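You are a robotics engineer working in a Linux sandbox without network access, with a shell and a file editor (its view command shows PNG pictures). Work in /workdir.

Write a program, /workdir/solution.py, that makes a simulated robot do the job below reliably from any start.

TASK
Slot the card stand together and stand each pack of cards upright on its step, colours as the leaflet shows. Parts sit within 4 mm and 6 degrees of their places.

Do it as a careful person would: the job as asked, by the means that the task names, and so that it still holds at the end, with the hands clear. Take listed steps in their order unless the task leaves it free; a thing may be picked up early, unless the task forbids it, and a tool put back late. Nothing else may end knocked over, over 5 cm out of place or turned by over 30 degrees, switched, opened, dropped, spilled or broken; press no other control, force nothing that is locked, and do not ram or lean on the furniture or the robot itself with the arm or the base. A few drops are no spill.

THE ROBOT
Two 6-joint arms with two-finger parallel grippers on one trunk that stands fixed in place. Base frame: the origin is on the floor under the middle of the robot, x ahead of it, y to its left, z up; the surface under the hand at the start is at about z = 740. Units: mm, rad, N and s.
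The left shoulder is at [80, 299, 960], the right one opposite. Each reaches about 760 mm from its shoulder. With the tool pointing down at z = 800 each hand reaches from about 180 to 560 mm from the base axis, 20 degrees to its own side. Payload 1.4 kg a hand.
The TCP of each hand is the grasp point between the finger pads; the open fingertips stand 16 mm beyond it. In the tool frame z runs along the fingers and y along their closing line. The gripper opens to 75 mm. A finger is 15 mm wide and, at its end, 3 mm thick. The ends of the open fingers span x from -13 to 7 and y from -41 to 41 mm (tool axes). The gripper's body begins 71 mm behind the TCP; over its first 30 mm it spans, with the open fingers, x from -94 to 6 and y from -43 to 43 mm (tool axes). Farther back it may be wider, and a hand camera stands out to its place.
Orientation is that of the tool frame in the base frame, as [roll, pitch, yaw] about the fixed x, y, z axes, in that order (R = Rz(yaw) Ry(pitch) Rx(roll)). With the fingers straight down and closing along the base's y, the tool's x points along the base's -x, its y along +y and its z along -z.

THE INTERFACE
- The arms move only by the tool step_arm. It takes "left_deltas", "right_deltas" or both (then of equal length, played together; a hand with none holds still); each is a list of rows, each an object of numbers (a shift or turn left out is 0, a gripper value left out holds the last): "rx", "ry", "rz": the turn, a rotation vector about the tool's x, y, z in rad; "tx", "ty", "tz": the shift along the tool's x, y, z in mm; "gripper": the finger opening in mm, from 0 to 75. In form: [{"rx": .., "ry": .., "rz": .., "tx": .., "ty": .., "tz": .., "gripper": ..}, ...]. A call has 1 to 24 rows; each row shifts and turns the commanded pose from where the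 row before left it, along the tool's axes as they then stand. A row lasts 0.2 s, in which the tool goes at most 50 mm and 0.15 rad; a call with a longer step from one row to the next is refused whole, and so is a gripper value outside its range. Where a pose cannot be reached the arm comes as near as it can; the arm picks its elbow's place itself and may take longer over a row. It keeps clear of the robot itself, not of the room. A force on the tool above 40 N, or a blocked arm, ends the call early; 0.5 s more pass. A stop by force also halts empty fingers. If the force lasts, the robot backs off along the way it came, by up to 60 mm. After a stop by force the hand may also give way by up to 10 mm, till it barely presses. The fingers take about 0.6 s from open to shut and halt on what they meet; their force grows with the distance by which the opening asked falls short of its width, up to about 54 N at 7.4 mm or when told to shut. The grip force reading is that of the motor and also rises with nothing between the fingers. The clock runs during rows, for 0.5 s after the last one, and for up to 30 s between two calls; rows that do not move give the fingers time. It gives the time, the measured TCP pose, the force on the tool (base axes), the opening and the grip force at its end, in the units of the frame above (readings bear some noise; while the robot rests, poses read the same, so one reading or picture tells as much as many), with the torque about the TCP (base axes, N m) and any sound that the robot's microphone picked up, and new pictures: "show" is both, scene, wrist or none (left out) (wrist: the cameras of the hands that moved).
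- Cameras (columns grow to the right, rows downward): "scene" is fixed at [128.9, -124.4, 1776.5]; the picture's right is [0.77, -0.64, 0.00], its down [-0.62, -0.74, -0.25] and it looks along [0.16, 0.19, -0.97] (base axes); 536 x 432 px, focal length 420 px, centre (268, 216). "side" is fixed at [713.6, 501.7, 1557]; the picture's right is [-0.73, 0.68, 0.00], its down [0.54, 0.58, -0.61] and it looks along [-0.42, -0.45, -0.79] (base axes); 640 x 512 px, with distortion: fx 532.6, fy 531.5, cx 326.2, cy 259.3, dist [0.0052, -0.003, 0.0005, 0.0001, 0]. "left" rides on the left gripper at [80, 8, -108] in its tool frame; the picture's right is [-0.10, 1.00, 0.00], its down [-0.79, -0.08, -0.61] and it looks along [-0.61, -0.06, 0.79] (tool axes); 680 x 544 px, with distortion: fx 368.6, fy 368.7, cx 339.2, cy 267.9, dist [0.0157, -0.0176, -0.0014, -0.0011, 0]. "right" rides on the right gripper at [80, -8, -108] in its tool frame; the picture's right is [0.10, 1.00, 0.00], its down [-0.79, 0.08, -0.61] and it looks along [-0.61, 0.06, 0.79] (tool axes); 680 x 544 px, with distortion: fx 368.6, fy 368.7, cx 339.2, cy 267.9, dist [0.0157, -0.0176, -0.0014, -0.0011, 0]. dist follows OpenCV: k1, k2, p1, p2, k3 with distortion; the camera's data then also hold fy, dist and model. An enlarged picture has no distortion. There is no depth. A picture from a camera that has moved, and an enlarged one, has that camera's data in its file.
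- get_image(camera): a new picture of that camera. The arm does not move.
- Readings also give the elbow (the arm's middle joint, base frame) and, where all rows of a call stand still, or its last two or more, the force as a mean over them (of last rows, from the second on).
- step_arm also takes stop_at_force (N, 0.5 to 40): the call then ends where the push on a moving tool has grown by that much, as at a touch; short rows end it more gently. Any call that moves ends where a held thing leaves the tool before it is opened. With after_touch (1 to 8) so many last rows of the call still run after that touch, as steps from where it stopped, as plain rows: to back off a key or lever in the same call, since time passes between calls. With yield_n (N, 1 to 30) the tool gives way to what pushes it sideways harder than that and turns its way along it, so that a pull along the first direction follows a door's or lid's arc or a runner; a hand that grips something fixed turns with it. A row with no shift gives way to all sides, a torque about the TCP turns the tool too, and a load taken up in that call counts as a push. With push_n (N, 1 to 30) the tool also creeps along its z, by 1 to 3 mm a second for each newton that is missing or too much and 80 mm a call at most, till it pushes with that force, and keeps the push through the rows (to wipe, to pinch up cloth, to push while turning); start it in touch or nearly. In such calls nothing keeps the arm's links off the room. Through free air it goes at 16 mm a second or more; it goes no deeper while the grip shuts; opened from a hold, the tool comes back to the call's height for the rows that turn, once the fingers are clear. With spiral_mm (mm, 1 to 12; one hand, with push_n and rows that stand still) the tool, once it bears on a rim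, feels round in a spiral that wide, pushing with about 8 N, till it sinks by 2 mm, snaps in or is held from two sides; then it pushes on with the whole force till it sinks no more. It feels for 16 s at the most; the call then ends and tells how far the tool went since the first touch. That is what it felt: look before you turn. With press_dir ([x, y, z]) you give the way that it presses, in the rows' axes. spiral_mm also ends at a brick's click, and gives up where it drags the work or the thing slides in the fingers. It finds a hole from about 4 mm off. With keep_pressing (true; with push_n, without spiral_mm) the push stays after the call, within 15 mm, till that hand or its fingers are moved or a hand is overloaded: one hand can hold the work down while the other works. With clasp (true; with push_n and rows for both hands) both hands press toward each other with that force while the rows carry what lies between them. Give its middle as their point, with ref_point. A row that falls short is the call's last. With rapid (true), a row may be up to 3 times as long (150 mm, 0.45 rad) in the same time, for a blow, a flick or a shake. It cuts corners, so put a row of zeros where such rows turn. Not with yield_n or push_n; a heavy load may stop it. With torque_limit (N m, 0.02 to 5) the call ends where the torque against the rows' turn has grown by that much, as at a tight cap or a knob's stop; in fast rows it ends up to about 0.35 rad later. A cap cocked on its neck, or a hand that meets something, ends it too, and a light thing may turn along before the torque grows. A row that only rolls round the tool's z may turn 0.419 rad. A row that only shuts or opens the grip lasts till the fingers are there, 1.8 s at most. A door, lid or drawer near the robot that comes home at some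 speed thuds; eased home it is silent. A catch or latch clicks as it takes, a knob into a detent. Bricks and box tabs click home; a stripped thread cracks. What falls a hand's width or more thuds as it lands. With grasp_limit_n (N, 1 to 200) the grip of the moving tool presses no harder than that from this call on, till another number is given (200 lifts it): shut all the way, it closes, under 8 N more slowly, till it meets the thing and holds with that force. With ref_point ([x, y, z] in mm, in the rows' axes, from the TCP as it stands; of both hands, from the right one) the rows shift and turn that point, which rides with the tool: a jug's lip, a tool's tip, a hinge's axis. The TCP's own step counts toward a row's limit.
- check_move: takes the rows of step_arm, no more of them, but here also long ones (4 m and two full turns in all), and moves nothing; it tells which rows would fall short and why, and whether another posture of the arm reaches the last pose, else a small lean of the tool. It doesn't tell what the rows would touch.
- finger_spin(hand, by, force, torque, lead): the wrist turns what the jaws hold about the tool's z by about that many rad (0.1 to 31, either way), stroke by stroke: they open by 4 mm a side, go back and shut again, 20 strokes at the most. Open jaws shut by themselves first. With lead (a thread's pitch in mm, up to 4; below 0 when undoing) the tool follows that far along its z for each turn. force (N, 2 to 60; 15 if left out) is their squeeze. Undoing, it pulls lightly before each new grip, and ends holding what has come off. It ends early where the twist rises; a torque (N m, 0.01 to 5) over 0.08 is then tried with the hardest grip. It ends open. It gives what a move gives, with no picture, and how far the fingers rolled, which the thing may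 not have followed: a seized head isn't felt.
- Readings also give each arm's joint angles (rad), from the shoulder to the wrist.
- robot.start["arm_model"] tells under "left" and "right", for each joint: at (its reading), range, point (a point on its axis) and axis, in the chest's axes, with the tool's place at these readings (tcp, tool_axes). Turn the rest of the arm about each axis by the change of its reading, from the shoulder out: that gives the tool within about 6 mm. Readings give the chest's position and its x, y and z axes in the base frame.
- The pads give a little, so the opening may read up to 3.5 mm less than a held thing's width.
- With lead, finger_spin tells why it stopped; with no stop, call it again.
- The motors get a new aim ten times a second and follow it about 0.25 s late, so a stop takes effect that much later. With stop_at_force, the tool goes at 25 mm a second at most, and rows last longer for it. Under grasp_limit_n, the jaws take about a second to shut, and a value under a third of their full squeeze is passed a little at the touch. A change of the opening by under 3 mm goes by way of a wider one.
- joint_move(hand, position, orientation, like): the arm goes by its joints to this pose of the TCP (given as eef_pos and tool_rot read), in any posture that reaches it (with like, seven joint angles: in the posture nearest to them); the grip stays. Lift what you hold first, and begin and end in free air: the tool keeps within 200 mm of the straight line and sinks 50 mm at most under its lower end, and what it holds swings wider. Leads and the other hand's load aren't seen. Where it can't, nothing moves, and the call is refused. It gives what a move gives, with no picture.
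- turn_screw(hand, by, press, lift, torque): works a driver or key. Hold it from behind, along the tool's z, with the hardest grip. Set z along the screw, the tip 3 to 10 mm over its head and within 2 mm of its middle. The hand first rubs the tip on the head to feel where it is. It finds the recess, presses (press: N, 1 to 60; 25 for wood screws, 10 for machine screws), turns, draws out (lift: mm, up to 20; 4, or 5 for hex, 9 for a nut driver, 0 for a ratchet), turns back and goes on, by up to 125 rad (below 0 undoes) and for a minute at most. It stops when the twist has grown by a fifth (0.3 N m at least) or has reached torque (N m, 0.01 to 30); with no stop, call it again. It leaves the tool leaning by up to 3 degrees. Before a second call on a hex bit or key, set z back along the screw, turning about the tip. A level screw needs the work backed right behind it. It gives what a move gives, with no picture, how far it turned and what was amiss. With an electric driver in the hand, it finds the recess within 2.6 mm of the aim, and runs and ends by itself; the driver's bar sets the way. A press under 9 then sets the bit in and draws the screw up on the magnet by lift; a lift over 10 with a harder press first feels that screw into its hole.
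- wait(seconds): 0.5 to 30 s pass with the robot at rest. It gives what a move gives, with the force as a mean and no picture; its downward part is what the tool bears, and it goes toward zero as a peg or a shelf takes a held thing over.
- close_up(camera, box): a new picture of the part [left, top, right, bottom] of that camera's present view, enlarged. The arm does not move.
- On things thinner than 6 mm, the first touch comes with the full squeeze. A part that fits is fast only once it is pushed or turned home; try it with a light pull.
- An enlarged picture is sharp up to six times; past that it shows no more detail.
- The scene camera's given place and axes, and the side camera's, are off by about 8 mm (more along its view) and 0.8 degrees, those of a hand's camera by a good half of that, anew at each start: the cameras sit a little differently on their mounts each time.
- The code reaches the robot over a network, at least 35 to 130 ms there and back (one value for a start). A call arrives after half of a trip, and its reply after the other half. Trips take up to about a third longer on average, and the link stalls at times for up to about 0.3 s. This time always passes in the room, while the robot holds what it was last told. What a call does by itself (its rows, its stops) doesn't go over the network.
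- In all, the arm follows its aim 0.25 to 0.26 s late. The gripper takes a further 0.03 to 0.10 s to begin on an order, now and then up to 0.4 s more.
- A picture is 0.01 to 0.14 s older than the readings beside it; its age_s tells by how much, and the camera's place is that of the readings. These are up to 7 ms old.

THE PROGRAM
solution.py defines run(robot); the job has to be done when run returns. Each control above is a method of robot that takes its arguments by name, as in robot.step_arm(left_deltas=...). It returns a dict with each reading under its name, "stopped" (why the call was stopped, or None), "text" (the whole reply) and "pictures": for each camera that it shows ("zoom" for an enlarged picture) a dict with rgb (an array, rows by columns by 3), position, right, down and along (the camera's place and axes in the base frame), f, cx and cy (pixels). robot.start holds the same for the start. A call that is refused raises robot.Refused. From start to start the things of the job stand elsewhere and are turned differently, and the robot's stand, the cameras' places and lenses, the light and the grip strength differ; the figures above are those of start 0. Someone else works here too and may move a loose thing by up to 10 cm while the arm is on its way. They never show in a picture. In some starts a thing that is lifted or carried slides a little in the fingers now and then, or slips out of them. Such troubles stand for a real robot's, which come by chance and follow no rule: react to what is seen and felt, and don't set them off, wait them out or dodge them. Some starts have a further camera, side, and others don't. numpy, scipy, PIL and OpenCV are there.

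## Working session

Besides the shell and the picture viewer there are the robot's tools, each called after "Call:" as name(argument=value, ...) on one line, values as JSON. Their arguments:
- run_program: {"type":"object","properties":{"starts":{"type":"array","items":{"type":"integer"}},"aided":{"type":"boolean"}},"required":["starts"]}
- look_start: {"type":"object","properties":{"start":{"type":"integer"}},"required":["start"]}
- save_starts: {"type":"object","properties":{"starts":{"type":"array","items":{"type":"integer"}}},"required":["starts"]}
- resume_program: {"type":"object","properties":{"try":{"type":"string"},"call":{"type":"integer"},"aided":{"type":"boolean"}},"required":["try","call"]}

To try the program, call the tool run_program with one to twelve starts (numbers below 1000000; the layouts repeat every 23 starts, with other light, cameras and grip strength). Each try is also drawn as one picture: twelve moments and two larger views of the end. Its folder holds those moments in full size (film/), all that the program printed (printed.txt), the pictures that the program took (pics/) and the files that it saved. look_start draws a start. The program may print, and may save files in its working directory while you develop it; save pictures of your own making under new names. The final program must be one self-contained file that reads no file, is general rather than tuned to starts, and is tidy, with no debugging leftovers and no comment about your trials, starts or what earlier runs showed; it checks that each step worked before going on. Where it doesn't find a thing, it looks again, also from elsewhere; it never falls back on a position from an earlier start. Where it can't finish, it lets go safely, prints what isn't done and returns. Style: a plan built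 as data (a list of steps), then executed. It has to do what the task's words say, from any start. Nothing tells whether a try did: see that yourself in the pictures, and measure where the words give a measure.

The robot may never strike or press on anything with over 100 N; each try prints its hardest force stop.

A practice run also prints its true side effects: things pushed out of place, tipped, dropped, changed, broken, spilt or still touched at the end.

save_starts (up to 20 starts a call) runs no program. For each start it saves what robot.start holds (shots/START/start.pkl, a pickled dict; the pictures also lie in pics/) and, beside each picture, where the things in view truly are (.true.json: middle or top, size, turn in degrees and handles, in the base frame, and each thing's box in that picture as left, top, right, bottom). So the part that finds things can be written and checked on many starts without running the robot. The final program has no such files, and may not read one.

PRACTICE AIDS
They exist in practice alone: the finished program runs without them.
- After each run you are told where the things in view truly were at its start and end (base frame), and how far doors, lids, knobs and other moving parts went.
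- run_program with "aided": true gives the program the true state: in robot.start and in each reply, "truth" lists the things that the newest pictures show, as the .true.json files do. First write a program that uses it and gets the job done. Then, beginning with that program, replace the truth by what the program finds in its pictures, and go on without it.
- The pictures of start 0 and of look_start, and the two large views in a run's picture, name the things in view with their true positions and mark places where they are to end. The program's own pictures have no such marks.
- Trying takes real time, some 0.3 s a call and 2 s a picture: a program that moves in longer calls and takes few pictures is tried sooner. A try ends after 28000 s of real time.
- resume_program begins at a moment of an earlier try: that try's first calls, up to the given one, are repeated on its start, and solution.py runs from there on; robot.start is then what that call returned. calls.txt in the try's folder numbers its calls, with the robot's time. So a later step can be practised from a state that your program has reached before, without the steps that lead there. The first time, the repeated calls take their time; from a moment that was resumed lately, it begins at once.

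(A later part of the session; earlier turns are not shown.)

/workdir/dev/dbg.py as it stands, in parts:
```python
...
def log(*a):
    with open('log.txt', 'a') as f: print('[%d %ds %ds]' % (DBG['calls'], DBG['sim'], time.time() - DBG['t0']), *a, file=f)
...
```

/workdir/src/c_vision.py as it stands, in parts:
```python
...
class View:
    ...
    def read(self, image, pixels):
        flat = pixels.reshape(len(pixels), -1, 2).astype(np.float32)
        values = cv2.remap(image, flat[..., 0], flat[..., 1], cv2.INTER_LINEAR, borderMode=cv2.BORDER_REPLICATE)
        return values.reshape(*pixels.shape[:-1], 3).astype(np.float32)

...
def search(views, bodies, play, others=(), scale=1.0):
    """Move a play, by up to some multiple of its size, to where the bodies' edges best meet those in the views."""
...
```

```bash
cd /workdir && cat src/f_bench.py src/g_base.py
```

```text
# ---------------------------------------------------------------- knowing where things are

def grid_places(xs, ys):
    return np.stack(np.meshgrid(xs, ys, 0.0), -1).reshape(-1, 3)


def on_table(group, mm, degrees):
    """The play of a group that may slide and turn on a level surface."""
    return Play(group, shift(*group[0].pose[:3, 3]), (mm, mm, 0.01), (0.001, 0.001, degrees))


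class Bench:
    """The robot and what it knows of the things on the table."""

    def __init__(self, robot):
        self.arms = [Arm(robot, "left"), Arm(robot, "right")]
        self.scene = Camera(robot, "scene")
        self.groups = kit()
        self.stand, self.base = self.groups["stand"], self.groups["stand"][0]
        self.holders = {part: (group, inverse(group[0].pose) @ part.pose)
                        for group in self.groups.values() for part in group[1:]}
        self.found, self.just_found = [], []
        self.stripes, self.overviews, self.jobs = None, [], {}

    def other(self, arm):
        return self.arms[arm is self.arms[0]]

    def arm_beside(self, group):
        return self.arms[int(group[0].pose[1, 3] < self.base.pose[1, 3])]

    def things(self, *but):
        return [body for group in self.found for body in group if body not in but]

    def obstacles(self, arm, *but):
        other = self.other(arm)
        unknown = [UNSEEN] if len(self.found) < len(self.groups) else []
        return FIXTURES + unknown + self.things(*but) + other.bodies() + ([other.held] if other.held else [])

    def park(self, *arms):
        """Draw the given arms, or both, back from the table."""
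        for arm in arms or self.arms:
            tool = shift(250, 460 * arm.side, 1070 if arm.held else 1030) @ rot_z(0.5 * arm.side) @ rot_y(-0.35) @ DOWN
            if np.linalg.norm(arm.posture(tool) - arm.joints) > 0.15:
                arm.travel(tool, self.obstacles(arm))

    def lookouts(self):
        """Cameras to seek with, one after the other, each with the places it overlooks and its doubt in degrees."""
        self.park()
        yield self.scene, grid_places(np.arange(240, 900, 8.0), np.arange(-520, 521, 8.0)), 0.8
        for arm, y in product([arm for arm in self.arms if not arm.held], (80, 300)):
            places = grid_places(np.arange(330, 670, 6.0), arm.side * np.arange(y - 130, y + 130, 6.0))
            self.park(self.other(arm))
            arm.travel(self.viewpoint(arm, places + (0, 0, TABLE), np.pi, 50 * DEG, 560), self.obstacles(arm), 75)
            yield arm, places, arm.calibration.guess(arm.joints)[1][3:].max() / DEG

    def find(self, group):
        """Seek a group all over the table: from above, and failing that with the hands. Gives an enlarged view."""
        home, things = poses(group), self.things(*group)
        yaws = (np.arange(-180, 180, 5) if group is self.stand else np.arange(-48, 49, 4)) * DEG
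        for camera, places, tilt in self.lookouts():
            others = things + [body for arm in self.arms if arm is not camera for body in arm.bodies()]
            places, results = places[room(places[:, None] + (0, 0, TABLE + 10), things) > 50], []
            for move in sweep(camera.look(), group, places, yaws):
                put(group, move @ home)
                view = camera.look(studs_of(group))
                if group == [self.base]:
                    self.face_base(view)
                lens = Play([view], shift(*group[0].pose[:3, 3]), (0.01, 0.01, 12), (tilt, tilt, 0.001))
                results.append((*match([view], group, [on_table(group, 6, 3)], [lens], others), poses(group), view))
                if results[-1][0] > SURE_MATCH:
                    break
            share, frames, view = max(results, key=lambda result: result[0])
            put(group, frames if share > FAIR_MATCH else home)
            if share > FAIR_MATCH:
                self.found = [known for known in self.found if known is not group] + [group]
                self.just_found.append(group)
                return view
        raise Trouble(f"the {group[0].name} is not to be seen")

    def face_base(self, view):
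        """Of the base's four like-looking turns, take the one whose slots lie on the dark ones in the view."""
        floors = [(x, y, 0) for front, back in TABS for x in np.arange(front + 2, back - 1) for y in (-45, 45)]
        home, results = self.base.pose, []
        for quarter in range(4):
            self.base.pose = home @ rot_z(quarter * np.pi / 2)
            search([view], [self.base], on_table(self.stand, 6, 3))
            results.append((view.read(view.tone, view.project(carry(self.base.pose, floors))).mean(), self.base.pose))
        self.base.pose = min(results, key=lambda result: result[0])[1]

    def survey(self):
        """Find everything from above, and read the colours of the packs, front to back, off the leaflet."""
        leaflet, view = self.groups["leaflet"][0], self.find(self.groups["leaflet"])
        self.stripes = np.array([colour([view], carry(leaflet.pose, points), ()) for points in LEAFLET_STRIPES])
        groups = [self.groups["pack tray"], self.groups["slat tray"], self.stand]
        for group in groups:
            self.find(group)
        self.park()
        self.overviews = [self.scene.look(studs_of(group)) for group in groups]
        lens = Play([self.scene, *self.overviews], shift(*self.base.pose[:3, 3]), (0.01, 0.01, 12), (0.8, 0.8, 0.001))
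        match(self.overviews, self.things(leaflet), [on_table(group, 2, 1) for group in groups], [lens], judged=groups)

    def colour_of(self, part):
        """The colour of a pack's plain top, or of a slat's faces."""
        levels = [(0, 90.2)] if part.shape is PACK else [(x, z) for x in (-3.2, 3.2) for z in range(30, 82, 5)]
        points = [(x, y, z) for x, z in levels for y in range(-55, 56, 5)]
        return colour(self.overviews, carry(part.pose, points), self.things())

    def viewpoint(self, arm, points, bearing, height, distance, avoid=None):
        """A tool pose from which the hand's camera sees the points, near a given bearing, height angle and distance."""
        middle = (points.min(0) + points.max(0)) / 2
        strays = RANDOM.normal(size=(1500, 4)) * RANDOM.uniform(0, 1.6, (1500, 1))
        strays = strays[np.argsort(np.linalg.norm(strays, axis=1))]
        view = arm.camera.whole
        view.riders = arm.riders(75)
        obstacles = FIXTURES + self.things() + avoid if avoid else self.obstacles(arm)
        for around, above, away, roll in (bearing, height, distance, 0) + strays * (18 * DEG, 10 * DEG, 45, 25 * DEG):
            view.pose = (shift(*middle) @ rot_z(around) @ rot_y(-np.pi / 2 - above) @ shift(z=-away)
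                         @ rot_z(roll - np.pi / 2) @ rot_x(-15 * DEG))
            tool = view.pose @ inverse(arm.mount)
            if (leeway(backward(arm.side, tool)) > 0.18 and arm.room(tool, obstacles, 75) > 50
                    and len(view.shows(points, ())) > 0.85 * len(points)):
                log('   viewpoint', arm.name, round(around / DEG), round(above / DEG), round(away), round(roll / DEG))  #D
                return tool
        raise Trouble(f"the {arm.name} hand finds no place to look from")

    def look_over(self, arm, group, height=55 * DEG):
        """Look at a group from a distance, which teaches the arm where it truly is."""
        points = group[0].studs()
        home = shoulder(arm.side) - points.mean(0)
        arm.travel(self.viewpoint(arm, points, np.arctan2(home[1], home[0]), height, 380), self.obstacles(arm), 75)
        return self.locate(arm, group)

    def fit_mount(self, arm):
        """Find where the hand's camera sits by the look of its own fingers."""
        views, hands = [], []
        for index, opening in enumerate((18, 44, 75)):
            arm.grip(opening)
            shape = hand_shape(round(arm.opening, 1))
            views.append(arm.look(carry(arm.tool(), shape.edges[:, :2].reshape(-1, 3)), 35))
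            apart = arm.mount @ shift(3000 * index) @ inverse(arm.mount)
            views[-1].pose, views[-1].riders = apart @ arm.mount, []
            hands.append(Body("fingers", Shape(box(-60, -59, 0, 1, -90, -89), edges=shape.edges), apart))
        if match(views, hands, [Play(views, arm.mount, (3, 3, 7), 0.0001)])[0] < FAIR_MATCH:
            raise Trouble(f"the {arm.name} camera does not see its fingers")
        log('   mount', arm.name, (views[0].pose - arm.mount)[:3, 3])  #D
        arm.mount = views[0].pose

    def locate(self, arm, group, part=None, slid=1.0):
        """Tell from the hand's own camera where the tool is with respect to a group, and how a part stands in it.

        A doubtful result means that the group has been moved, unless it has only just been found there.
        """
        view, singled = arm.look(), [[part]] if part else []
        doubt = arm.calibration.guess(arm.joints)[1]
        hand = Play([view], arm.tool(), doubt[:3] + 1.5, doubt[3:] / DEG + 0.3)
        loose = [hand, on_table(group, slid, slid / 2)] + [on_table(single, 1.0, 0.5) for single in singled]
        tight = [on_table(known, 1.0, 0.4) for known in self.found if known is not group]
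        bodies = self.things(*self.groups["leaflet"])
        home = poses(bodies)
        shares = match([view], bodies, loose, tight, self.other(arm).bodies(), [group] + singled)
        surprise = np.linalg.norm(twist(inverse(arm.tool()) @ view.pose @ inverse(arm.mount)) / hand.sigma)
        log('   located', arm.name, 'moved', twist(inverse(arm.tool()) @ view.pose @ inverse(arm.mount)) / SIX, 'prior', hand.sigma / SIX, np.array(shares))  #D
        doubtful = (shares[0] < SURE_MATCH or surprise > 3.5) and group not in self.just_found
        if doubtful or min(shares) < FAIR_MATCH:
            put(bodies, home)
            raise Lost(group, part if shares[0] > SURE_MATCH else None)
        arm.saw_itself(view, hand.doubt)
        return view


# ---------------------------------------------------------------- setting out the base

def between(start, end, mm, degrees):
    """Level poses from one to another, in steps of at most so many mm and degrees; poses as (x, y, yaw)."""
    count = int(max(np.hypot(*(end - start)[:2]) / mm, abs(end[2] - start[2]) / (degrees * DEG))) + 1
    return np.linspace(start, end, count + 1)[1:]


def base_pose(spot):
    return shift(spot[0], spot[1], TABLE + BASE_TOP) @ rot_z(spot[2])


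def standing(body):
    """The pose of a body when it stands on the table right below where it is."""
    return shift(*body.pose[:2, 3], TABLE - body.shape.low[2]) @ rot_z(yaw_of(body.pose))


def put_down(arm, frame):
    """Lower the held body to a pose on the table close by, let go and rise."""
    body = arm.held
    arm.settle(frame @ shift(z=8) @ inverse(arm.hold), within=4.0, tries=2)
    arm.press(frame @ shift(z=-2) @ inverse(arm.hold), WEIGHTS[body.shape])
    arm.let_go(42)
    body.pose = standing(body)
    arm.glide(shift(z=55) @ arm.tool())


def base_spots(bench):
    """Places where the base has room to turn, and the one where both hands reach it best."""
    trays = [bench.groups[name][0] for name in ("slat tray", "pack tray")]
    middle = np.mean([tray.pose[:2, 3] for tray in trays], 0)
    rows = [grid_places(x, middle[1] + np.arange(-90, 91, 3.0)) for x in (max(middle[0] - 95, 360), middle[0])]
    hubs = [row[room(row[:, None] + (0, 0, TABLE + 10), trays, 200.0).argmax()] for row in rows]
    rooms = room(spread(np.array(list(map(base_pose, rows[0]))), BASE.studs), bench.things(bench.base))
    return hubs, rows[0][np.argmin(np.abs(rows[0][:, 1] + 15) - 10 * np.minimum(rooms, 35))]


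def plan_base_move(bench, hubs, goal):
    """The arm and grasp that bring the base nearest to its goal in one go, and the base's way."""
    start = np.r_[bench.base.pose[:2, 3], yaw_of(bench.base.pose)]
    holds = [(37, 20, 0), (37, 5, 1), (37, 35, 1), (-46, 12, 6)]
    options = []
    for hub, yaw in product(hubs, (start[2], start[2] - 2 * np.pi * np.sign(start[2]))):
        stops = [np.r_[start[:2], yaw], *([np.r_[hub[:2], yaw], hub] if abs(yaw) > 15 * DEG else []), goal]
        way = np.concatenate([stops[:1]] + [between(a, b, 15, 7) for a, b in zip(stops, stops[1:])])
        frames = np.array(list(map(base_pose, way)))
        left = np.hypot(*(way - goal)[:, :2].T) / 15 + np.abs(way[:, 2]) / (7 * DEG)
        left += 8 * (left > 0.5) + 0.1 * np.arange(len(way))
        for arm, side, flip, (x, tilt, cost) in product(bench.arms, (-1, 1), (0, np.pi), holds):
            grasp = shift(x, 67.7 * side, -9.5) @ rot_z(flip) @ DOWN @ rot_y(-tilt * DEG) @ shift(z=-16)
            slack = np.minimum.accumulate(leeway(backward(arm.side, np.r_[[frames[0] @ shift(z=70)], frames] @ grasp)))[1:]
            costs = (left + cost + 6 * np.maximum(0.4 - slack, 0))[slack > 0.14]
            if len(costs) > 2:
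                options.append((costs, arm, grasp, frames))
    best = (np.inf,)
    for costs, arm, grasp, frames in sorted(options, key=lambda option: option[0].min()):
        if costs.min() < best[0]:
            rooms = arm.room(frames[:len(costs)] @ grasp, FIXTURES[1:] + bench.things(bench.base), 42)
            rooms = np.minimum.accumulate(rooms)
            costs = (costs + np.maximum(40 - rooms, 0) / 6)[rooms > 15]
            if len(costs) > 2 and costs[-1] < best[0]:
                best = (costs[-1], arm, grasp, frames[:len(costs)])
    if len(best) == 1:
        raise Trouble("no hand can take hold of the base")
    log('  base plan', best[0], best[2][:3, 3], 'from', start / (1, 1, DEG), 'goal', goal)  #D
    return best[1:]


def take_base(bench, arm, grasp):
    """Pinch the base's margin, with one fingertip in a long slot."""
    base = bench.base
    bench.park(bench.other(arm))
    arm.travel(base.pose @ shift(z=60) @ grasp, bench.obstacles(arm), 42)
    bench.locate(arm, bench.stand)
    for _ in range(8):
        arm.settle(base.pose @ shift(z=15) @ grasp, within=2.0, tries=3)
        bench.locate(arm, bench.stand)
        miss = twist(inverse(base.pose @ shift(z=15) @ grasp) @ arm.tool())
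        log('  base aim', miss / SIX)  #D
        if abs(miss[1] - 16 * miss[3]) < 0.9 and np.linalg.norm(miss[:3]) < 4 and np.linalg.norm(miss[3:]) < 2 * DEG:
            arm.glide(base.pose @ shift(z=-2) @ grasp, 1.0)
            bench.locate(arm, bench.stand)
            log('  base dip', twist(inverse(base.pose) @ arm.tool() @ inverse(grasp)) / SIX)  #D
            if (arm.tool() @ inverse(grasp))[2, 3] < base.pose[2, 3] + 4:
                arm.grip(0)
                log('  base grip', arm.opening)  #D
                if 31 < arm.opening < 39:
                    return arm.take(base)
                arm.grip(42)
    raise Trouble("the fingers did not get hold of the base")


def set_out_base(bench):
    """Lay the base between the trays with its front to the robot, where both hands can work on it."""
    base = bench.base
    for _ in range(6):
        hubs, goal = base_spots(bench)
        if np.hypot(*(base.pose[:2, 3] - goal[:2])) < 18 and abs(yaw_of(base.pose)) < 7 * DEG:
            return
        arm, grasp, way = plan_base_move(bench, hubs, goal)
        take_base(bench, arm, grasp)
        arm.sag = arm.give(WEIGHTS[BASE])
        arm.settle(shift(z=12) @ arm.tool(), within=4.0, tries=2)
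        arm.run([arm.posture(frame @ shift(z=12) @ inverse(arm.hold)) for frame in way[1:]])
        put_down(arm, way[-1])
        bench.locate(arm, bench.stand, slid=4.0)
        log('  base now', base.pose[:3, 3], yaw_of(base.pose) / DEG, 'wanted', way[-1][:3, 3], yaw_of(way[-1]) / DEG)  #D
    raise Trouble("the base does not lie where the hands can work on it")
```

```bash
cd /workdir && cat src/h_parts.py src/i_plan.py
```

```text
# ---------------------------------------------------------------- fetching a part and putting it in

# How each kind of part is handled. Spots are where the TCP may lie on it, yaws turn the fingers across it, and the
# hand comes from and goes "away". The way in lists offsets from its seat, each with the sideways miss allowed at its
# feet. From there it slides down against what guides it; with its feet below "mouth" it has entered, below "home" it is in.
Handling = namedtuple("Handling", "spots yaws away opening lift feet way_in slide mouth home")
HANDLING = {
    CHEEK: Handling(spots=[(26, 0, 104), (42, 0, 127)], yaws=(0, np.pi), away=(-45, 0, 55), opening=44, lift=60,
                    feet=[(-46, 0, -12), (46, 0, -12)], way_in=[((0, 0, 52), 99), ((0, 0, 16), 0.9)],
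                    slide=[(0, 0, 1)], mouth=9, home=2),
    SLAT: Handling(spots=[(0, y, 58) for y in (0, -20, 20, -35, 35)], yaws=(-np.pi / 2, np.pi / 2), away=(0, 0, 68),
                   opening=32, lift=118, feet=[(0, -45, 0), (0, 45, 0)],
                   way_in=[((-8, 0, 88), 99), ((-7, 0, 66), 3.5), ((-4, 0, 35), 1.4)],
                   slide=[(-3, 0, 21), (3, 0, 16), (2, 0, 1)], mouth=11, home=2),
    PACK: Handling(spots=[(0, y, 77) for y in (0, -15, 15, -30, 30)], yaws=(-np.pi / 2, np.pi / 2), away=(0, 0, 56),
                   opening=40, lift=124, feet=[(0, -45, 0), (0, 45, 0)], way_in=[((-6, 0, 94), 99), ((-3, 0, 72), 2.2)],
                   slide=[(-3, 0, 45), (5, 0, 38), (4, 0, 14)], mouth=25, home=5),
}
MOST_LEAN = 8


def thickness(part):
    return min(part.shape.high - part.shape.low)


def loosened(part):
    """The opening that just frees a part between its neighbours in the stand."""
    return thickness(part) + 7


def cheek_seat(side):
    return shift(0, CHEEK_APART * side, 0)


def slat_seat(step):
    return shift(*notch(step)) @ shift(z=-NOTCH_DEPTH)


def pack_seat(step):
    return shift(*notch(step)) @ shift(STEP_RUN / 2, 0, STEP_RISE + NOTCH_DEPTH)


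def within_reach(arm, frame, grasp, most=25, pivot=0.0):
    """The tool pose for a grasp, leaned toward the robot about a height on the part as far as the arm is too short."""
    tools = np.array([frame @ shift(z=pivot) @ rot_y(-lean * DEG) @ shift(z=-pivot) @ grasp
                      for lean in np.arange(0, most + 0.1, 0.5)])
    slack = leeway(backward(arm.side, tools @ inverse(arm.correction(arm.posture(tools[0])))))
    return tools[np.argmax(np.minimum(slack, 0.06))]


def way_at_tray(arm, part, grasp):
    """Tool poses clear of a part and just over it, then holding it: in its holder and on the way out."""
    handling = HANDLING[part.shape]
    poses = [within_reach(arm, part.pose @ shift(*np.multiply(handling.away, share)), grasp, pivot=grasp[2, 3] - 16)
             for share in (1.0, 0.7)]
    poses.append(within_reach(arm, part.pose, grasp, MOST_LEAN))
    return poses + [within_reach(arm, part.pose @ shift(z=height), grasp) for height in (14, 32, handling.lift)]


def over_seat(arm, seat, grasp, offset):
    """The tool pose that holds a part at an offset from its seat; the higher it is, the more it may lean."""
    return within_reach(arm, seat @ shift(*offset), grasp, np.interp(offset[2], (0, 35, 70), (2, 7, 20)))


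def choose_grasp(bench, arm, part, seat):
    """The handiest grasp with which the arm can both draw the part from its tray and put it into its seat."""
    handling = HANDLING[part.shape]
    options = list(product(enumerate(handling.spots), handling.yaws, range(-10, 66, 5)))
    grasps = np.array([shift(*spot) @ rot_z(yaw) @ DOWN @ rot_y(-tilt * DEG) for (_, spot), yaw, tilt in options])
    slack = leeway(backward(arm.side, np.array([seat, seat @ shift(z=40)])[:, None] @ grasps)).min(0)
    costs = [0.6 * index + abs(tilt - 15) / 12 for (index, _), _, tilt in options] + 12 * np.maximum(0.35 - slack, 0)
    obstacles, best = FIXTURES + bench.things(part), (20, None)
    for index in np.argsort(costs):
        grasp, cost = grasps[index], costs[index]
        if cost > best[0]:
            break
        way_out = way_at_tray(arm, part, grasp)
        way_in = [over_seat(arm, seat, grasp, offset) for offset in [(0, 0, 0), *dict(handling.way_in), handling.slide[0]]]
        leans = [np.linalg.norm(turn_vector(inverse(part.pose @ grasp) @ tool)) / DEG for tool in way_out]
        reach = min(leeway(arm.posture(tool)) for tool in way_out + way_in)
        palm = [Body("palm", shape, part.pose @ grasp) for shape in (hand_shape(0, False), LINKS[5])]
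        if reach > -0.03 and room(part.studs(), palm) > 8:
            free = min(*arm.room(way_out, obstacles, handling.opening), *arm.room(way_in, obstacles, loosened(part)), 12)
            cost += 25 * max(0.1 - reach, 0) + (12 - free) / 8 + 0.4 * leans[2] + 0.1 * max(leans) + 99 * (free < 0.2)
            best = min(best, (cost, grasp, index, reach, free), key=lambda entry: entry[0])
    if best[1] is None:
        raise Trouble(f"the {arm.name} hand has no grasp for the {part.name}")
    log('  grasp', options[best[2]], 'slack %.2f reach %.2f cost %.1f' % (slack[best[2]], best[3], best[0]), 'free', round(best[4], 1))  #D
    return best[1]


def pinch(arm, part, tool):
    """Come down astride a part and shut the fingers on it."""
    opening = arm.opening
    arm.settle(tool, within=3.5, tries=2)
    arm.grip(0)
    log('  gripped', arm.opening, 'q', arm.joints)  #D
    if not -3.5 < arm.opening - thickness(part) < 2:
        arm.let_go(opening)
        raise Trouble(f"the fingers missed the {part.name}")


def fetch(bench, arm, part, grasp):
    """Draw a part up out of its tray."""
    tray = bench.holders[part][0]
    arm.travel(way_at_tray(arm, part, grasp)[0], bench.obstacles(arm), HANDLING[part.shape].opening)
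    bench.locate(arm, tray, part)
    arm.settle(way_at_tray(arm, part, grasp)[1], within=4.0, tries=2)
    bench.locate(arm, tray, part)
    astride, *way_out = way_at_tray(arm, part, grasp)[2:]
    pinch(arm, part, astride)
    part.pose = astride @ inverse(grasp)
    tray.remove(part)
    arm.take(part)
    for tool, stride in zip(way_out, (2.0, 3.0, 8.0)):
        arm.glide(tool, stride)


def offsets(bench, part, seat):
    """How far each of a part's two feet is from its place in the stand."""
    feet = np.array(HANDLING[part.shape].feet)
    return carry(inverse(bench.base.pose @ seat) @ part.pose, feet) - feet


def watch(bench, arm, part, seat, mm=2.0, degrees=1.0):
    """Tell from the other hand's camera how a part stands to its seat; it may have slid down in the fingers."""
    helper = bench.other(arm)
    bodies = [body for body in bench.stand if body is not part]
    low = part.shape.studs[part.shape.studs[:, 2] < 95]
    marks = BASE.studs if part.shape is CHEEK else carry(seat @ shift(-15, 0, -45), low)
    view = helper.look(np.r_[carry(part.pose, low), carry(bench.base.pose, marks)], 8 + 2 * mm)
    loose = [on_table(bodies, 1.5, 0.7), Play([part], shift(*part.middle()[:3, 3]), (mm, mm, 2 * mm), degrees)]
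    sway = Play([view], bench.base.pose @ seat, 0.6, 0.25)
    if min(match([view], bodies + [part], loose, [sway], arm.bodies(), [bodies, [part]])) < FAIR_MATCH:
        raise Trouble(f"the {part.name} or the stand is not seen where it should be")
    helper.saw_itself(view, sway.doubt)
    if arm.held:
        log('   hold moved', twist(inverse(arm.tool() @ arm.hold) @ part.pose) / SIX, 'base', bench.base.pose[:2, 3], round(yaw_of(bench.base.pose) / DEG, 2))  #D
        arm.take(part)
    log('  watch', twist(inverse(bench.base.pose @ seat) @ part.pose) / SIX, 'F', arm.force)  #D
    return offsets(bench, part, seat)


def rests_within(bench, arm, part, seat, sideways):
    """Whether a part that was just watched is home, and no farther than so many mm to the side of its place.

    A camera judges distance least well, so the part is taken to lie where its line of sight meets the seat.
    """
    heights = offsets(bench, part, seat)[:, 2]
    if np.abs(heights).max() > HANDLING[part.shape].home:
        return False
    sight = part.middle()[:3, 3] - bench.other(arm).camera.pose[:3, 3]
    part.pose = shift(*-heights.min() * sight / sight[2]) @ part.pose
    if arm.held:
        arm.take(part)
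    log('  rests', twist(inverse(bench.base.pose @ seat) @ part.pose) / SIX)  #D
    return np.all(np.abs(offsets(bench, part, seat)[:, :2].mean(0)) < (3.5, sideways))


def post_helper(bench, arm, part, seat):
    """Put the other hand where its camera sees the held part go in, from the front."""
    helper, seat = bench.other(arm), bench.base.pose @ seat
    tools = [over_seat(arm, seat, inverse(arm.hold), offset) for offset in ((0, 0, 0), HANDLING[part.shape].way_in[0][0])]
    points = np.concatenate([carry(tool @ arm.hold, part.shape.studs[part.shape.studs[:, 2] < 95]) for tool in tools])
    avoid = [body for tool in tools for body in arm.bodies(tool) + [Body("part", part.shape, tool @ arm.hold)]]
    bearing = yaw_of(seat) + np.pi - helper.side * 40 * DEG
    helper.travel(bench.viewpoint(helper, points, bearing, 32 * DEG, 340, avoid), bench.obstacles(helper), 75)
    bench.locate(helper, bench.stand)


def insert(bench, arm, part, seat):
    """Steer a held part into its seat by eye, and press it home."""
    handling, feet = HANDLING[part.shape], partial(watch, bench, arm, part, seat)

    def at(*offset):
        return over_seat(arm, bench.base.pose @ seat, inverse(arm.hold), offset)

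    def steer(offset, allowed):
        for _ in range(5):
            arm.settle(at(*offset), within=max(1.6 * allowed, 2.2), tries=3)
            miss = feet() - offset
            if np.abs(miss[:, :2]).max() < allowed and np.abs(miss[:, 2]).max() < 2 + allowed:
                return

    def enters():
        steer(*handling.way_in[-1])
        for offset in handling.slide:
            arm.glide(at(*offset), 1.5)
        return feet()[:, 2].max() < handling.mouth

    def comes_home():
        for newtons in (2.5, 5.0, 8.0):
            arm.press(at(0, 0, -2), newtons)
            if feet()[:, 2].max() < handling.home:
                return True
        return False

    if np.abs(offsets(bench, part, seat)).max() > 8:
        arm.travel(at(*handling.way_in[0][0]), bench.obstacles(arm))
        feet(5.0, 2.0)
        for offset, allowed in handling.way_in[1:-1]:
            steer(offset, allowed)
        if not any(enters() and comes_home() for _ in range(6)):
            raise Trouble(f"the {part.name} does not go in")
    for sideways in (1.2, 1.4, 1.7, 2.0, 2.3):
        if rests_within(bench, arm, part, seat, sideways):
            return
        arm.settle(at(0, 0, 5), tries=1)
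        comes_home()
    raise Trouble(f"the {part.name} does not come to its place")


def release(bench, arm, part):
    """Let go of a part in the stand and draw the hand away."""
    arm.let_go(loosened(part))
    bench.stand.append(part)
    arm.glide(way_at_tray(arm, part, inverse(arm.hold))[0], 3.0)


def take_again(bench, arm, part):
    """Take hold once more of a part that is in the stand but not in its place."""
    arm.travel(way_at_tray(arm, part, inverse(arm.hold))[0], bench.obstacles(arm), loosened(part))
    pinch(arm, part, part.pose @ inverse(arm.hold))
    bench.stand.remove(part)
    arm.take(part)


def expect_fallen(bench, part, seat):
    """Expect a part that has slipped out to have fallen into its holder or its seat, whichever was nearer."""
    tray, holder = bench.holders[part]
    options = [(tray, tray[0].pose @ holder), (bench.stand, bench.base.pose @ seat)]
    group, part.pose = min(options, key=lambda option: np.linalg.norm((option[1] - part.pose)[:2, 3]))
    group.append(part)


def install(bench, shape, number):
    """Fetch a part, put it into its seat, let go and see that it stays there."""
    arm, part, seat = bench.jobs[shape][number]
    if part is not arm.held and part not in bench.things():
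        expect_fallen(bench, part, seat)
    if part is not arm.held and part not in bench.stand:
        fetch(bench, arm, part, choose_grasp(bench, arm, part, bench.base.pose @ seat))
    post_helper(bench, arm, part, seat)
    for again in (True, True, False):
        if arm.held:
            insert(bench, arm, part, seat)
            release(bench, arm, part)
        watch(bench, arm, part, seat)
        if rests_within(bench, arm, part, seat, 2.5):
            x, y, _ = offsets(bench, part, seat).mean(0) * (shape is PACK)
            part.pose = bench.base.pose @ seat @ shift(np.clip(x, -1.5, 1.5), y)
            return
        if again:
            take_again(bench, arm, part)
    raise Trouble(f"the {part.name} does not stay in its place")


# ---------------------------------------------------------------- the plan

Step = namedtuple("Step", "words action arguments")


def get_bearings(bench):
    """Find the things, and teach each arm where its camera and its tool truly are."""
    bench.survey()
    for name in ("slat tray", "pack tray"):
        arm = bench.arm_beside(bench.groups[name])
        bench.fit_mount(arm)
        bench.overviews.append(bench.look_over(arm, bench.groups[name]))
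        bench.look_over(arm, bench.stand)
        bench.park(arm)


def sort_parts(bench):
    """Give every part its arm and its seat: the teal slat goes in front, the packs as the leaflet's colours run."""
    trays = [bench.groups["pack tray"], bench.groups["slat tray"]]
    packs, slats = (tray[2:] for tray in trays)
    teal = min(slats, key=lambda slat: bench.colour_of(slat)[0])
    slats.sort(key=lambda slat: slat is not teal)
    tints = np.array([bench.colour_of(pack) for pack in packs])
    likeness = unit(bench.stripes - bench.stripes.mean(0)) @ unit(tints - tints.mean(0)).T
    steps, chosen = linear_sum_assignment(-likeness)
    log('  colours', likeness[steps, chosen], np.sort(likeness, 1)[:, -2], np.array([bench.colour_of(s)[0] for s in slats]))  #D
    arms = [bench.arm_beside(tray) for tray in trays]
    bench.jobs = {CHEEK: [(arm, tray[1], cheek_seat(arm.side)) for arm, tray in zip(arms, trays)],
                  SLAT: [(arms[1], slat, slat_seat(step)) for step, slat in enumerate(slats)],
                  PACK: [(arms[0], packs[index], pack_seat(step)) for step, index in zip(steps, chosen)]}


def inspect(bench):
    """Look at the finished stand from the front, and see that no pack has left its place."""
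    arms, packs, seats = zip(*bench.jobs[PACK])
    helper, points = bench.other(arms[0]), studs_of(bench.stand)
    bench.park(arms[0])
    bearing = yaw_of(bench.base.pose) + np.pi - helper.side * 15 * DEG
    helper.travel(bench.viewpoint(helper, points, bearing, 35 * DEG, 370), bench.obstacles(helper), 75)
    bench.locate(helper, bench.stand)
    view = helper.look(points)
    plays = [Play([view], bench.base.pose, 1.0, 0.3)] + [on_table([pack], 1.0, 0.5) for pack in packs]
    shares = match([view], bench.stand, plays, judged=[[pack] for pack in packs])
    for step, (pack, seat, share) in enumerate(zip(packs, seats, shares)):
        log('  inspect', offsets(bench, pack, seat).mean(0), share)  #D
        if share < FAIR_MATCH or np.linalg.norm(offsets(bench, pack, seat).mean(0)) > 4:
            raise Trouble(f"the pack on step {step + 1} is out of its place")


def make_plan():
    """The leaflet's steps in their order: the base, the cheeks, the slats and the packs, from the front to the back."""
    return [Step("find the things and read the leaflet", get_bearings, ()),
            Step("sort the parts", sort_parts, ()),
            Step("set out the base", set_out_base, ()),
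            *[Step(f"slot in cheek {k + 1}", install, (CHEEK, k)) for k in range(2)],
            *[Step(f"slot in slat {k + 1}", install, (SLAT, k)) for k in range(6)],
            *[Step(f"stand its pack on step {k + 1}", install, (PACK, k)) for k in range(5)],
            Step("see that all is in place", inspect, ()),
            Step("draw the hands back", Bench.park, ())]


# ---------------------------------------------------------------- carrying out the plan

def back_off(bench, arm):
    """Raise a hand, with the part it holds, till it is clear of everything."""
    if arm.held is bench.base:
        put_down(arm, standing(bench.base))
    if arm.shut and not arm.held:
        arm.let_go(arm.opening + 7)
    for _ in range(4):
        if arm.room(arm.tool(), bench.things()) < 15:
            arm.glide(within_reach(arm, shift(*arm.tool()[:3, 3]) @ shift(z=30), pose(arm.tool())))


def take_stock(bench, trouble):
    """Get clear after a trouble, and find again what has moved."""
    for arm in bench.arms:
        back_off(bench, arm)
    if isinstance(trouble, Lost):
        bench.find(trouble.group)
    elif isinstance(trouble, Slipped) and trouble.body is bench.base:
        bench.base.pose = standing(bench.base)
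        bench.find(bench.stand)


def set_aside(bench, arm):
    """Stand the held part on a free spot of the table."""
    part, grasp = arm.held, inverse(arm.hold)
    places = grid_places(bench.base.pose[0, 3] + np.arange(-20, 100, 20.0), np.arange(-500, 501, 20.0))
    spots = np.array([shift(*place[:2] - part.pose[:2, 3]) for place in places]) @ standing(part)
    rooms = arm.room(spots @ grasp, bench.obstacles(arm)[1:])
    spot = spots[np.argmax(np.minimum(rooms, 150 * leeway(backward(arm.side, spots @ grasp))))]
    arm.travel(spot @ shift(z=45) @ grasp, bench.obstacles(arm))
    put_down(arm, spot)
    bench.found.append([part])


def stand_down(bench):
    """Give up safely: nothing stays in the hands, and they are drawn back."""
    for arm in bench.arms:
        back_off(bench, arm)
        if arm.held:
            set_aside(bench, arm)
    bench.park()


def carry_out(robot, bench, step):
    """Do a step, and try it again after a trouble. Gives the last trouble if it cannot be done."""
    trouble, bench.just_found = None, []
    for _ in range(6):
        try:
            if trouble:
                take_stock(bench, trouble)
            step.action(bench, *step.arguments)
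            return None
        except (Trouble, robot.Refused) as new:
            log('TROUBLE', new)  #D
            print(f"While trying to {step.words}: {new}")
            trouble = new
    return trouble


def run(robot):
    bench, plan = Bench(robot), make_plan()
    for index, step in enumerate(plan):
        log('STEP', step.words)  #D
        trouble = carry_out(robot, bench, step)
        if trouble:
            carry_out(robot, bench, Step("let go", stand_down, ()))
            print(f"Stopped because {trouble}. Not done: {'; '.join(rest.words for rest in plan[index:])}.")
            log('NOT DONE', trouble)  #D
            return
    print("The stand is slotted together and every pack stands on its step.")
```

```bash
cd /workdir && cat dev/ov.py dev/sub.py dev/build.py dev/dbg.py dev/x1.py; ls runs | tail -30; ls runs/017_start50 | head; ls runs/017_start56 | head -20
```

```text
import sys,glob,cv2,numpy as np,os
run=sorted(glob.glob('/workdir/runs/'+(sys.argv[1] if sys.argv[1]!='last' else '')+'*'),key=os.path.getmtime)[-1]
cols=int(sys.argv[2]); idx=[]
for a in sys.argv[3:]: idx+=list(range(int(a.split('-')[0]),int(a.split('-')[-1])+1))
fs=[f for f in (['%s/ov/%03d.jpg'%(run,i) for i in idx] or sorted(glob.glob(run+'/ov/*'))) if os.path.exists(f)]
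W=int(os.environ.get('W',1800//cols));H=W*4//5
ims=[]
for f in fs:
    im=cv2.resize(cv2.imread(f),(W,H),interpolation=cv2.INTER_AREA); cv2.putText(im,os.path.basename(f)[:-4],(5,18),0,0.6,(0,255,255),2); ims.append(im)
while len(ims)%cols: ims.append(ims[0]*0)
cv2.imwrite('/workdir/v/a.png',np.vstack([np.hstack(ims[i:i+cols]) for i in range(0,len(ims),cols)]))
def sub(f,*pairs):
    f='/workdir/'+(f if '/' in f else 'src/'+f); s=open(f).read()
    for a,b in zip(pairs[::2],pairs[1::2]):
        assert s.count(a)==1,(s.count(a),a); s=s.replace(a,b)
    open(f,'w').write(s)
def cut(f,a,b,new):
    f='/workdir/'+(f if '/' in f else 'src/'+f); s=open(f).read(); i=s.index(a); j=s.index(b,i) if b else len(s)
    open(f,'w').write(s[:i]+new+s[j:])
# build.py [final | extra files...]
import sys,glob,re
src=''.join(open(f).read() for f in sorted(glob.glob('/workdir/src/*.py')))
if sys.argv[1:]==['final']:
    src=''.join(l for l in src.splitlines(True) if not l.rstrip().endswith('#D'))
else:
    src+=open('/workdir/dev/draw.py').read()+open('/workdir/dev/dbg.py').read()+''.join(open(f).read() for f in sys.argv[1:])
    src+='''
_run = run
def run(robot):
    try: _run(Spy(robot))
    except Exception: log(traceback.format_exc()); raise
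'''
compile(src,'solution.py','exec')
open('/workdir/solution.py','w').write(src); print(len(src.splitlines()),'lines')


# ---- debugging aids
import pickle, time, os, traceback
np.set_printoptions(precision=2, suppress=True, linewidth=220)
SIX = np.array([1, 1, 1, DEG, DEG, DEG])
DBG = dict(n=0, calls=0, t0=time.time(), sim=0, truth=None)
def log(*a):
    with open('log.txt', 'a') as f: print('[%d %ds %ds]' % (DBG['calls'], DBG['sim'], time.time() - DBG['t0']), *a, file=f)
def shot(views, bodies, others, *a):
    for v in views:
        DBG['n'] += 1
        os.makedirs('ov', exist_ok=True)
        cv2.imwrite('ov/%03d.jpg' % DBG['n'], overlay(v, bodies, others, k=1.5))
    log('   shot', DBG['n'], *a)
class Spy:
    def __init__(s, r): s.r = r; s.start = r.start; s.Refused = r.Refused
    def __getattr__(s, k):
        if k.startswith('__') or k == 'r': raise AttributeError(k)
        def f(**kw):
            r = getattr(s.r, k)(**kw); DBG['calls'] += 1; DBG['sim'] = r.get('time_s', DBG['sim'])
            for t in r.get('truth') or []:
                if 'centre' in t and not any(w in t['name'] for w in ('plain', 'cheek')):
                    now = np.r_[t['centre'], t.get('yaw', 0)]; was = DBG.setdefault(t['name'], now)
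                    if np.abs(now - was).max() > 2.5 and ('tray' in t['name'] or 'base' in t['name']):
                        log('TRUE move', t['name'], was, now); DBG[t['name']] = now
            odd = [l for l in r['text'].split('\n') if not l.startswith(('left_', 'right_', 'chest', 'time_s', 'left joints', 'right joints'))]
            if k == 'step_arm' and odd: log('   TEXT', odd)
            return r
        return f
    def __getstate__(s): return {}

def run(robot):
    st = dict(robot.start); st['pictures'] = {n: robot.get_image(camera=n)['pictures'][n] for n in ('left', 'right')}
    robot.start = st
    arm = Arm(robot, 'right'); T0 = arm.tool()
    def rep(w):
        robot.close_up(camera='left', box=[230, 0, 500, 216])
        print(w, (arm.tool() - T0)[:3, 3], arm.opening, arm.force)
    for o in (7, 10.5, 14): arm.grip(o)
    for o in (17.5, 21, 24.5, 40): arm.grip(o); rep(o)
    arm.glide(shift(z=45) @ T0, 3.0); arm.grip(0)
    arm.settle(shift(-58, 0, 45) @ T0, 3, 2); arm.settle(shift(-58, 0, -9) @ T0, 2, 2); rep('down')
    arm.glide(shift(-32, 0, -9) @ T0, 1.0); rep('pushed')
    arm.glide(shift(-50, 0, 30) @ T0, 2.0); rep('away')
014_start11
015_start1
015_start10
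015_start13
015_start2
015_start21
015_start5
016_start0
016_start1
016_start12
016_start15
016_start16
016_start18
016_start19
016_start3
016_start6
016_start7
016_start8
016_start9
017_start46
017_start48
017_start50
017_start51
017_start54
017_start56
017_start59
017_start66
018_start50
019_start50
020_start50
calls.txt
film
film.png
log.txt
ov
pics
printed.txt
solution.py
calls.txt
film
film.png
log.txt
ov
pics
printed.txt
solution.py
```

```bash
cd /workdir && grep -n -B6 -A14 "shot 112 " runs/017_start50/log.txt | cut -c1-220; python3 dev/ov.py 017_start56 2 115 117
```

```text
417-[356 788s 685s]    shot 111 [0.94] [915 859 229 228]
418-[356 788s 685s]   watch [-1.43 -0.03  0.31 -0.1  -0.38 -0.2 ] F [0.  0.2 0.1]
419-[356 788s 685s]   rests [-1.21 -0.21  0.08 -0.1  -0.38 -0.2 ]
420-[356 788s 685s] STEP stand its pack on step 2
421-[356 788s 686s]   grasp ((0, (0, 0, 77)), 1.5707963267948966, 20) slack 0.41 reach 0.08 cost 4.2 free 3.7
422-[356 788s 686s]    travel right via 1 checks 65 ends [25.65 27.04] goal [ 0.06  1.11  0.51  1.3  -0.37 -1.41] 32
423:[358 795s 691s]    shot 112 [0.58 0.58 0.57 0.57] [693 505 175  99]
424-[358 795s 691s]    located right moved [ 1.6  11.64  6.89 -1.5   0.04  0.24] prior [6.02 5.84 6.06 1.27 1.1  1.01] [0.75 0.58]
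425-[360 803s 694s]    settle right 3.69 sag [ -2.35   2.07   8.09 -10.15  -1.54   2.6 ]
426-[361 803s 695s]    shot 113 [0.79] [625 496  86  75]
427-[361 803s 695s]    located right moved [ 0.21  0.01 -4.03  1.08 -0.19 -0.25] prior [4.   3.52 3.22 0.65 0.64 0.71] [0.79 0.87]
428-[363 811s 698s]    settle right 8.89 sag [ -1.45   4.97  27.67 -13.7   -0.53   3.3 ]
429-[365 817s 700s]    settle right 3.45 sag [-0.17  7.38 12.46  2.22 -2.44  0.01]
430-[366 818s 701s]   gripped 11.3 q [ 0.06  1.2   0.49  1.25 -0.37 -1.41]
431-[369 826s 706s]    viewpoint left 141 32 340 0
432-[369 826s 706s]    travel left via 0 checks 0 ends [60. 60.] goal [-0.81 -0.26  1.77  1.03 -0.09 -0.23] 32
433-[371 827s 708s]    shot 114 [0.83] [488 403]
434-[371 827s 708s]    located left moved [-0.68 -1.8  -0.95  0.15 -0.29  0.2 ] prior [3.41 3.11 2.69 0.59 0.63 0.7 ] [0.83]
435-[371 827s 708s]    travel right via 2 checks 76 ends [60.   30.59] goal [ 0.7   0.54  0.95  1.37 -0.31 -0.86] 32
436-[373 832s 712s]    shot 115 [0.96] [702 677 236 234]
437-[373 832s 712s]    hold moved [ 5.71 -1.88  7.42  0.31 -0.35 -0.47] base [392.47 -16.68] 0.45
```

View /workdir/v/a.png

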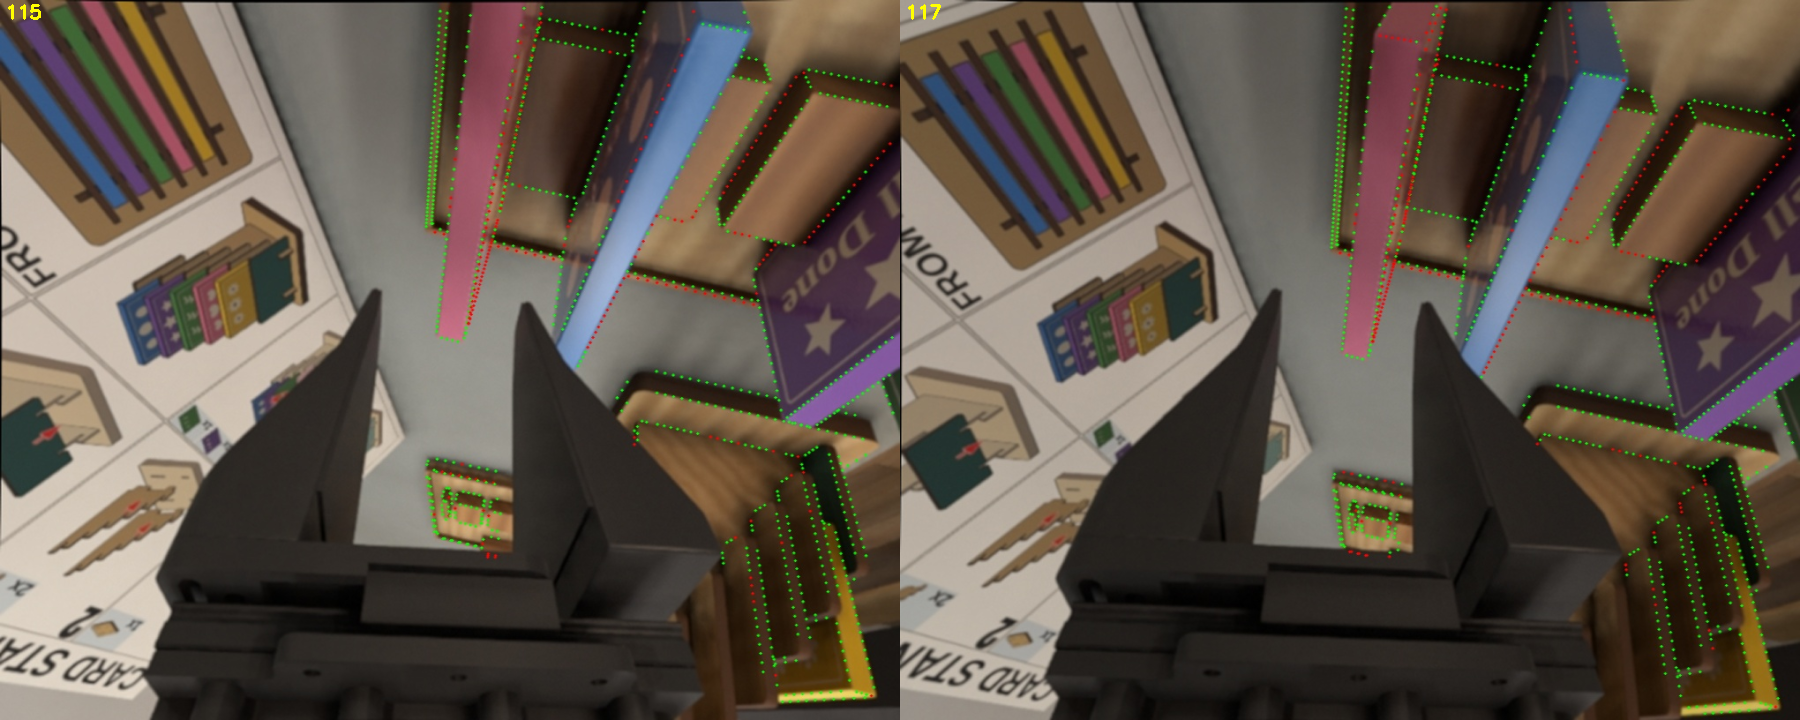

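```bash
cd /workdir && cat dev/slides.py; python3 - <<'E'
import glob,re,numpy as np
np.set_printoptions(precision=1,suppress=True,linewidth=200)
for r in sorted(glob.glob('runs/01[567]_*')):
    L=open(r+'/log.txt').read().split('STEP ')
    out=[]
    for s in L:
        if 'pack' in s.split('\n')[0]:
            m=re.search(r'hold moved \[([^\]]*)\]',s)
            if m: out.append(float(m.group(1).split()[2]))
    print(r,np.array(out))
E
sed -n 437,470p runs/017_start50/log.txt | cut -c1-200
```

```text
import sys,glob,re,numpy as np
def nums(l): return np.array([float(x) for x in re.findall(r'\[([^\]]*)\]',l)[1].split()])
for d in sorted(sum([glob.glob('/workdir/runs/%s*'%a) for a in sys.argv[1:]],[])):
    out=[]
    for l in open(d+'/log.txt'):
        if 'gripped' in l: out.append('|'); first=1
        if 'hold moved' in l:
            z=nums(l)[2]
            if first: out.append('%.0f'%z)
            elif z<-2.2: out.append('(%.0f)'%z)
            first=0
    print(d.split('_')[-1],''.join(out))
runs/015_start1 []
runs/015_start10 [-0.9]
runs/015_start13 [-19.4  -0.9  -8. ]
runs/015_start2 [-2.  -0.9 -2.2 -1.1 -1.2]
runs/015_start21 [-1.5 -1.3 -1.7 -0.8 -2.5]
runs/015_start5 [ -2.6  -0.4  -3.4 -10.7]
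runs/016_start0 [-1.1]
runs/016_start1 [-1.  -1.5 -1.7 -7.3 -8.8]
runs/016_start12 [-1.5 -2.4 -4.1 -1.3 -3.1]
runs/016_start15 []
runs/016_start16 [-3.2 -4.7 -3.  -0.4  0.7]
runs/016_start18 []
runs/016_start19 [-9.7  0.2 -3.7 -4.2 -7.7]
runs/016_start3 [-3.4 -2.6 -4.6 -4.3 -2.7]
runs/016_start6 [-2.1 -0.5 -0.5 -1.9 -2.4]
runs/016_start7 [-1.  -2.1 -2.2 -1.6 -2.3]
runs/016_start8 [-2.1]
runs/016_start9 []
runs/017_start46 [-2.1 -2.4 -3.2 -4.  -9.3]
runs/017_start48 [-2.7 -0.8 -1.5 -1.2 -2.1]
runs/017_start50 [-1.6  7.4  0.2  0.4 -2.2]
runs/017_start51 [ -6.5  -4.3  -3.9  -2.9 -32. ]
runs/017_start54 [-2.  -1.9 -2.6 -2.9 -2. ]
runs/017_start56 [-2.2 -2.9 -2.3 -1.6 -2.2]
runs/017_start59 [-2.3 -2.7 -2.9 -9.3 -3.4]
runs/017_start66 [-1.8 -0.6 -1.4 -1.9 -3.2]
[373 832s 712s]    hold moved [ 5.71 -1.88  7.42  0.31 -0.35 -0.47] base [392.47 -16.68] 0.45
[373 832s 712s]   watch [  7.71   0.33 113.65   1.65  -1.78  -1.13] F [ 1.3  0.3 -0.2]
[375 839s 717s]    settle right 3.72 sag [-1.55 11.24 -2.35  7.4   1.39  0.52]
[376 845s 720s]    settle right 2.03 sag [-2.48 11.18 -3.32  4.98  0.58 -1.34]
[377 845s 722s]    shot 116 [0.94] [759 716 267 259]
[377 845s 722s]    hold moved [-1.62  0.54 -0.71 -0.25  0.02  0.2 ] base [391.86 -16.58] 0.4
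[377 845s 722s]   watch [-2.15  1.36 71.92  0.03 -0.26  0.35] F [-0.9  0.  -2.2]
[381 856s 732s]    shot 117 [0.94] [887 837 186 176]
[381 856s 732s]    hold moved [-2.82  1.1  -0.32  0.13  0.33  0.36] base [391.73 -16.58] 0.4
[381 856s 732s]   watch [ 1.56  1.04 15.08  0.04  0.6  -0.05] F [-1.3 -0.8 -0.6]
[383 862s 739s]    shot 118 [0.91] [957 870 164 154]
[383 862s 739s]    hold moved [-0.02 -0.29 -0.13  0.04  0.07  0.13] base [391.51 -16.36] 0.4
[383 862s 739s]   watch [-2.39 -1.24 -0.04  0.17  0.32  0.08] F [1.1 1.2 2. ]
[383 862s 739s]   rests [-2.55 -1.1   0.14  0.17  0.32  0.08]
[387 869s 745s]    shot 119 [0.92] [1031  945  212  205]
[387 869s 745s]   watch [-3.16 -0.83  0.32  0.05 -0.01  0.12] F [-0.1  0.1 -0.1]
[387 869s 745s]   rests [-2.89 -1.06  0.04  0.05 -0.01  0.12]
[387 869s 745s] STEP stand its pack on step 3
[387 869s 745s]   grasp ((0, (0, 0, 77)), 1.5707963267948966, 25) slack 0.35 reach 0.11 cost 1.9 free 3.8
[387 869s 745s]    travel right via 1 checks 27 ends [27.66 29.31] goal [ 0.1   0.33  1.82  0.87 -0.47 -1.37] 32
[389 873s 748s]    shot 120 [0.78] [584 473  72  56]
[389 873s 748s]    located right moved [-1.88  0.15  0.73 -0.61  0.07  0.09] prior [4.86 5.65 4.37 1.15 1.03 0.99] [0.81 0.78]
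[391 880s 751s]    settle right 2.08 sag [-1.69  3.63 -1.9  -0.01  0.35  1.01]
[392 880s 752s]    shot 121 [0.79] [626 495  83  68]
[392 880s 752s]    located right moved [ 1.57 -0.6  -0.11  0.01 -0.5  -0.02] prior [3.53 3.74 2.97 0.66 0.68 0.73] [0.79 0.82]
[394 888s 754s]    settle right 2.59 sag [-2.1   2.37 -4.43 -0.67 -0.78  2.47]
[395 889s 755s]   gripped 11.5 q [ 0.1   0.41  1.95  0.65 -0.46 -1.37]
[398 897s 761s]    viewpoint left 141 32 340 0
[398 897s 761s]    travel left via 0 checks 0 ends [60. 60.] goal [-0.74 -0.17  1.6   1.12 -0.06 -0.18] 32
[400 898s 762s]    shot 122 [0.87] [482 418]
[400 898s 762s]    located left moved [0.76 0.32 0.47 0.05 0.11 0.19] prior [3.29 3.   2.66 0.58 0.62 0.66] [0.87]
[400 898s 763s]    travel right via 1 checks 60 ends [48.67 30.64] goal [ 0.64  0.61  0.77  1.44 -0.39 -0.89] 32
[402 902s 766s]    shot 123 [0.83] [696 581 234 230]
[402 902s 766s]    hold moved [ 6.29 -0.36  0.24  0.48 -0.41 -0.79] base [392.34 -15.89] 0.44
```

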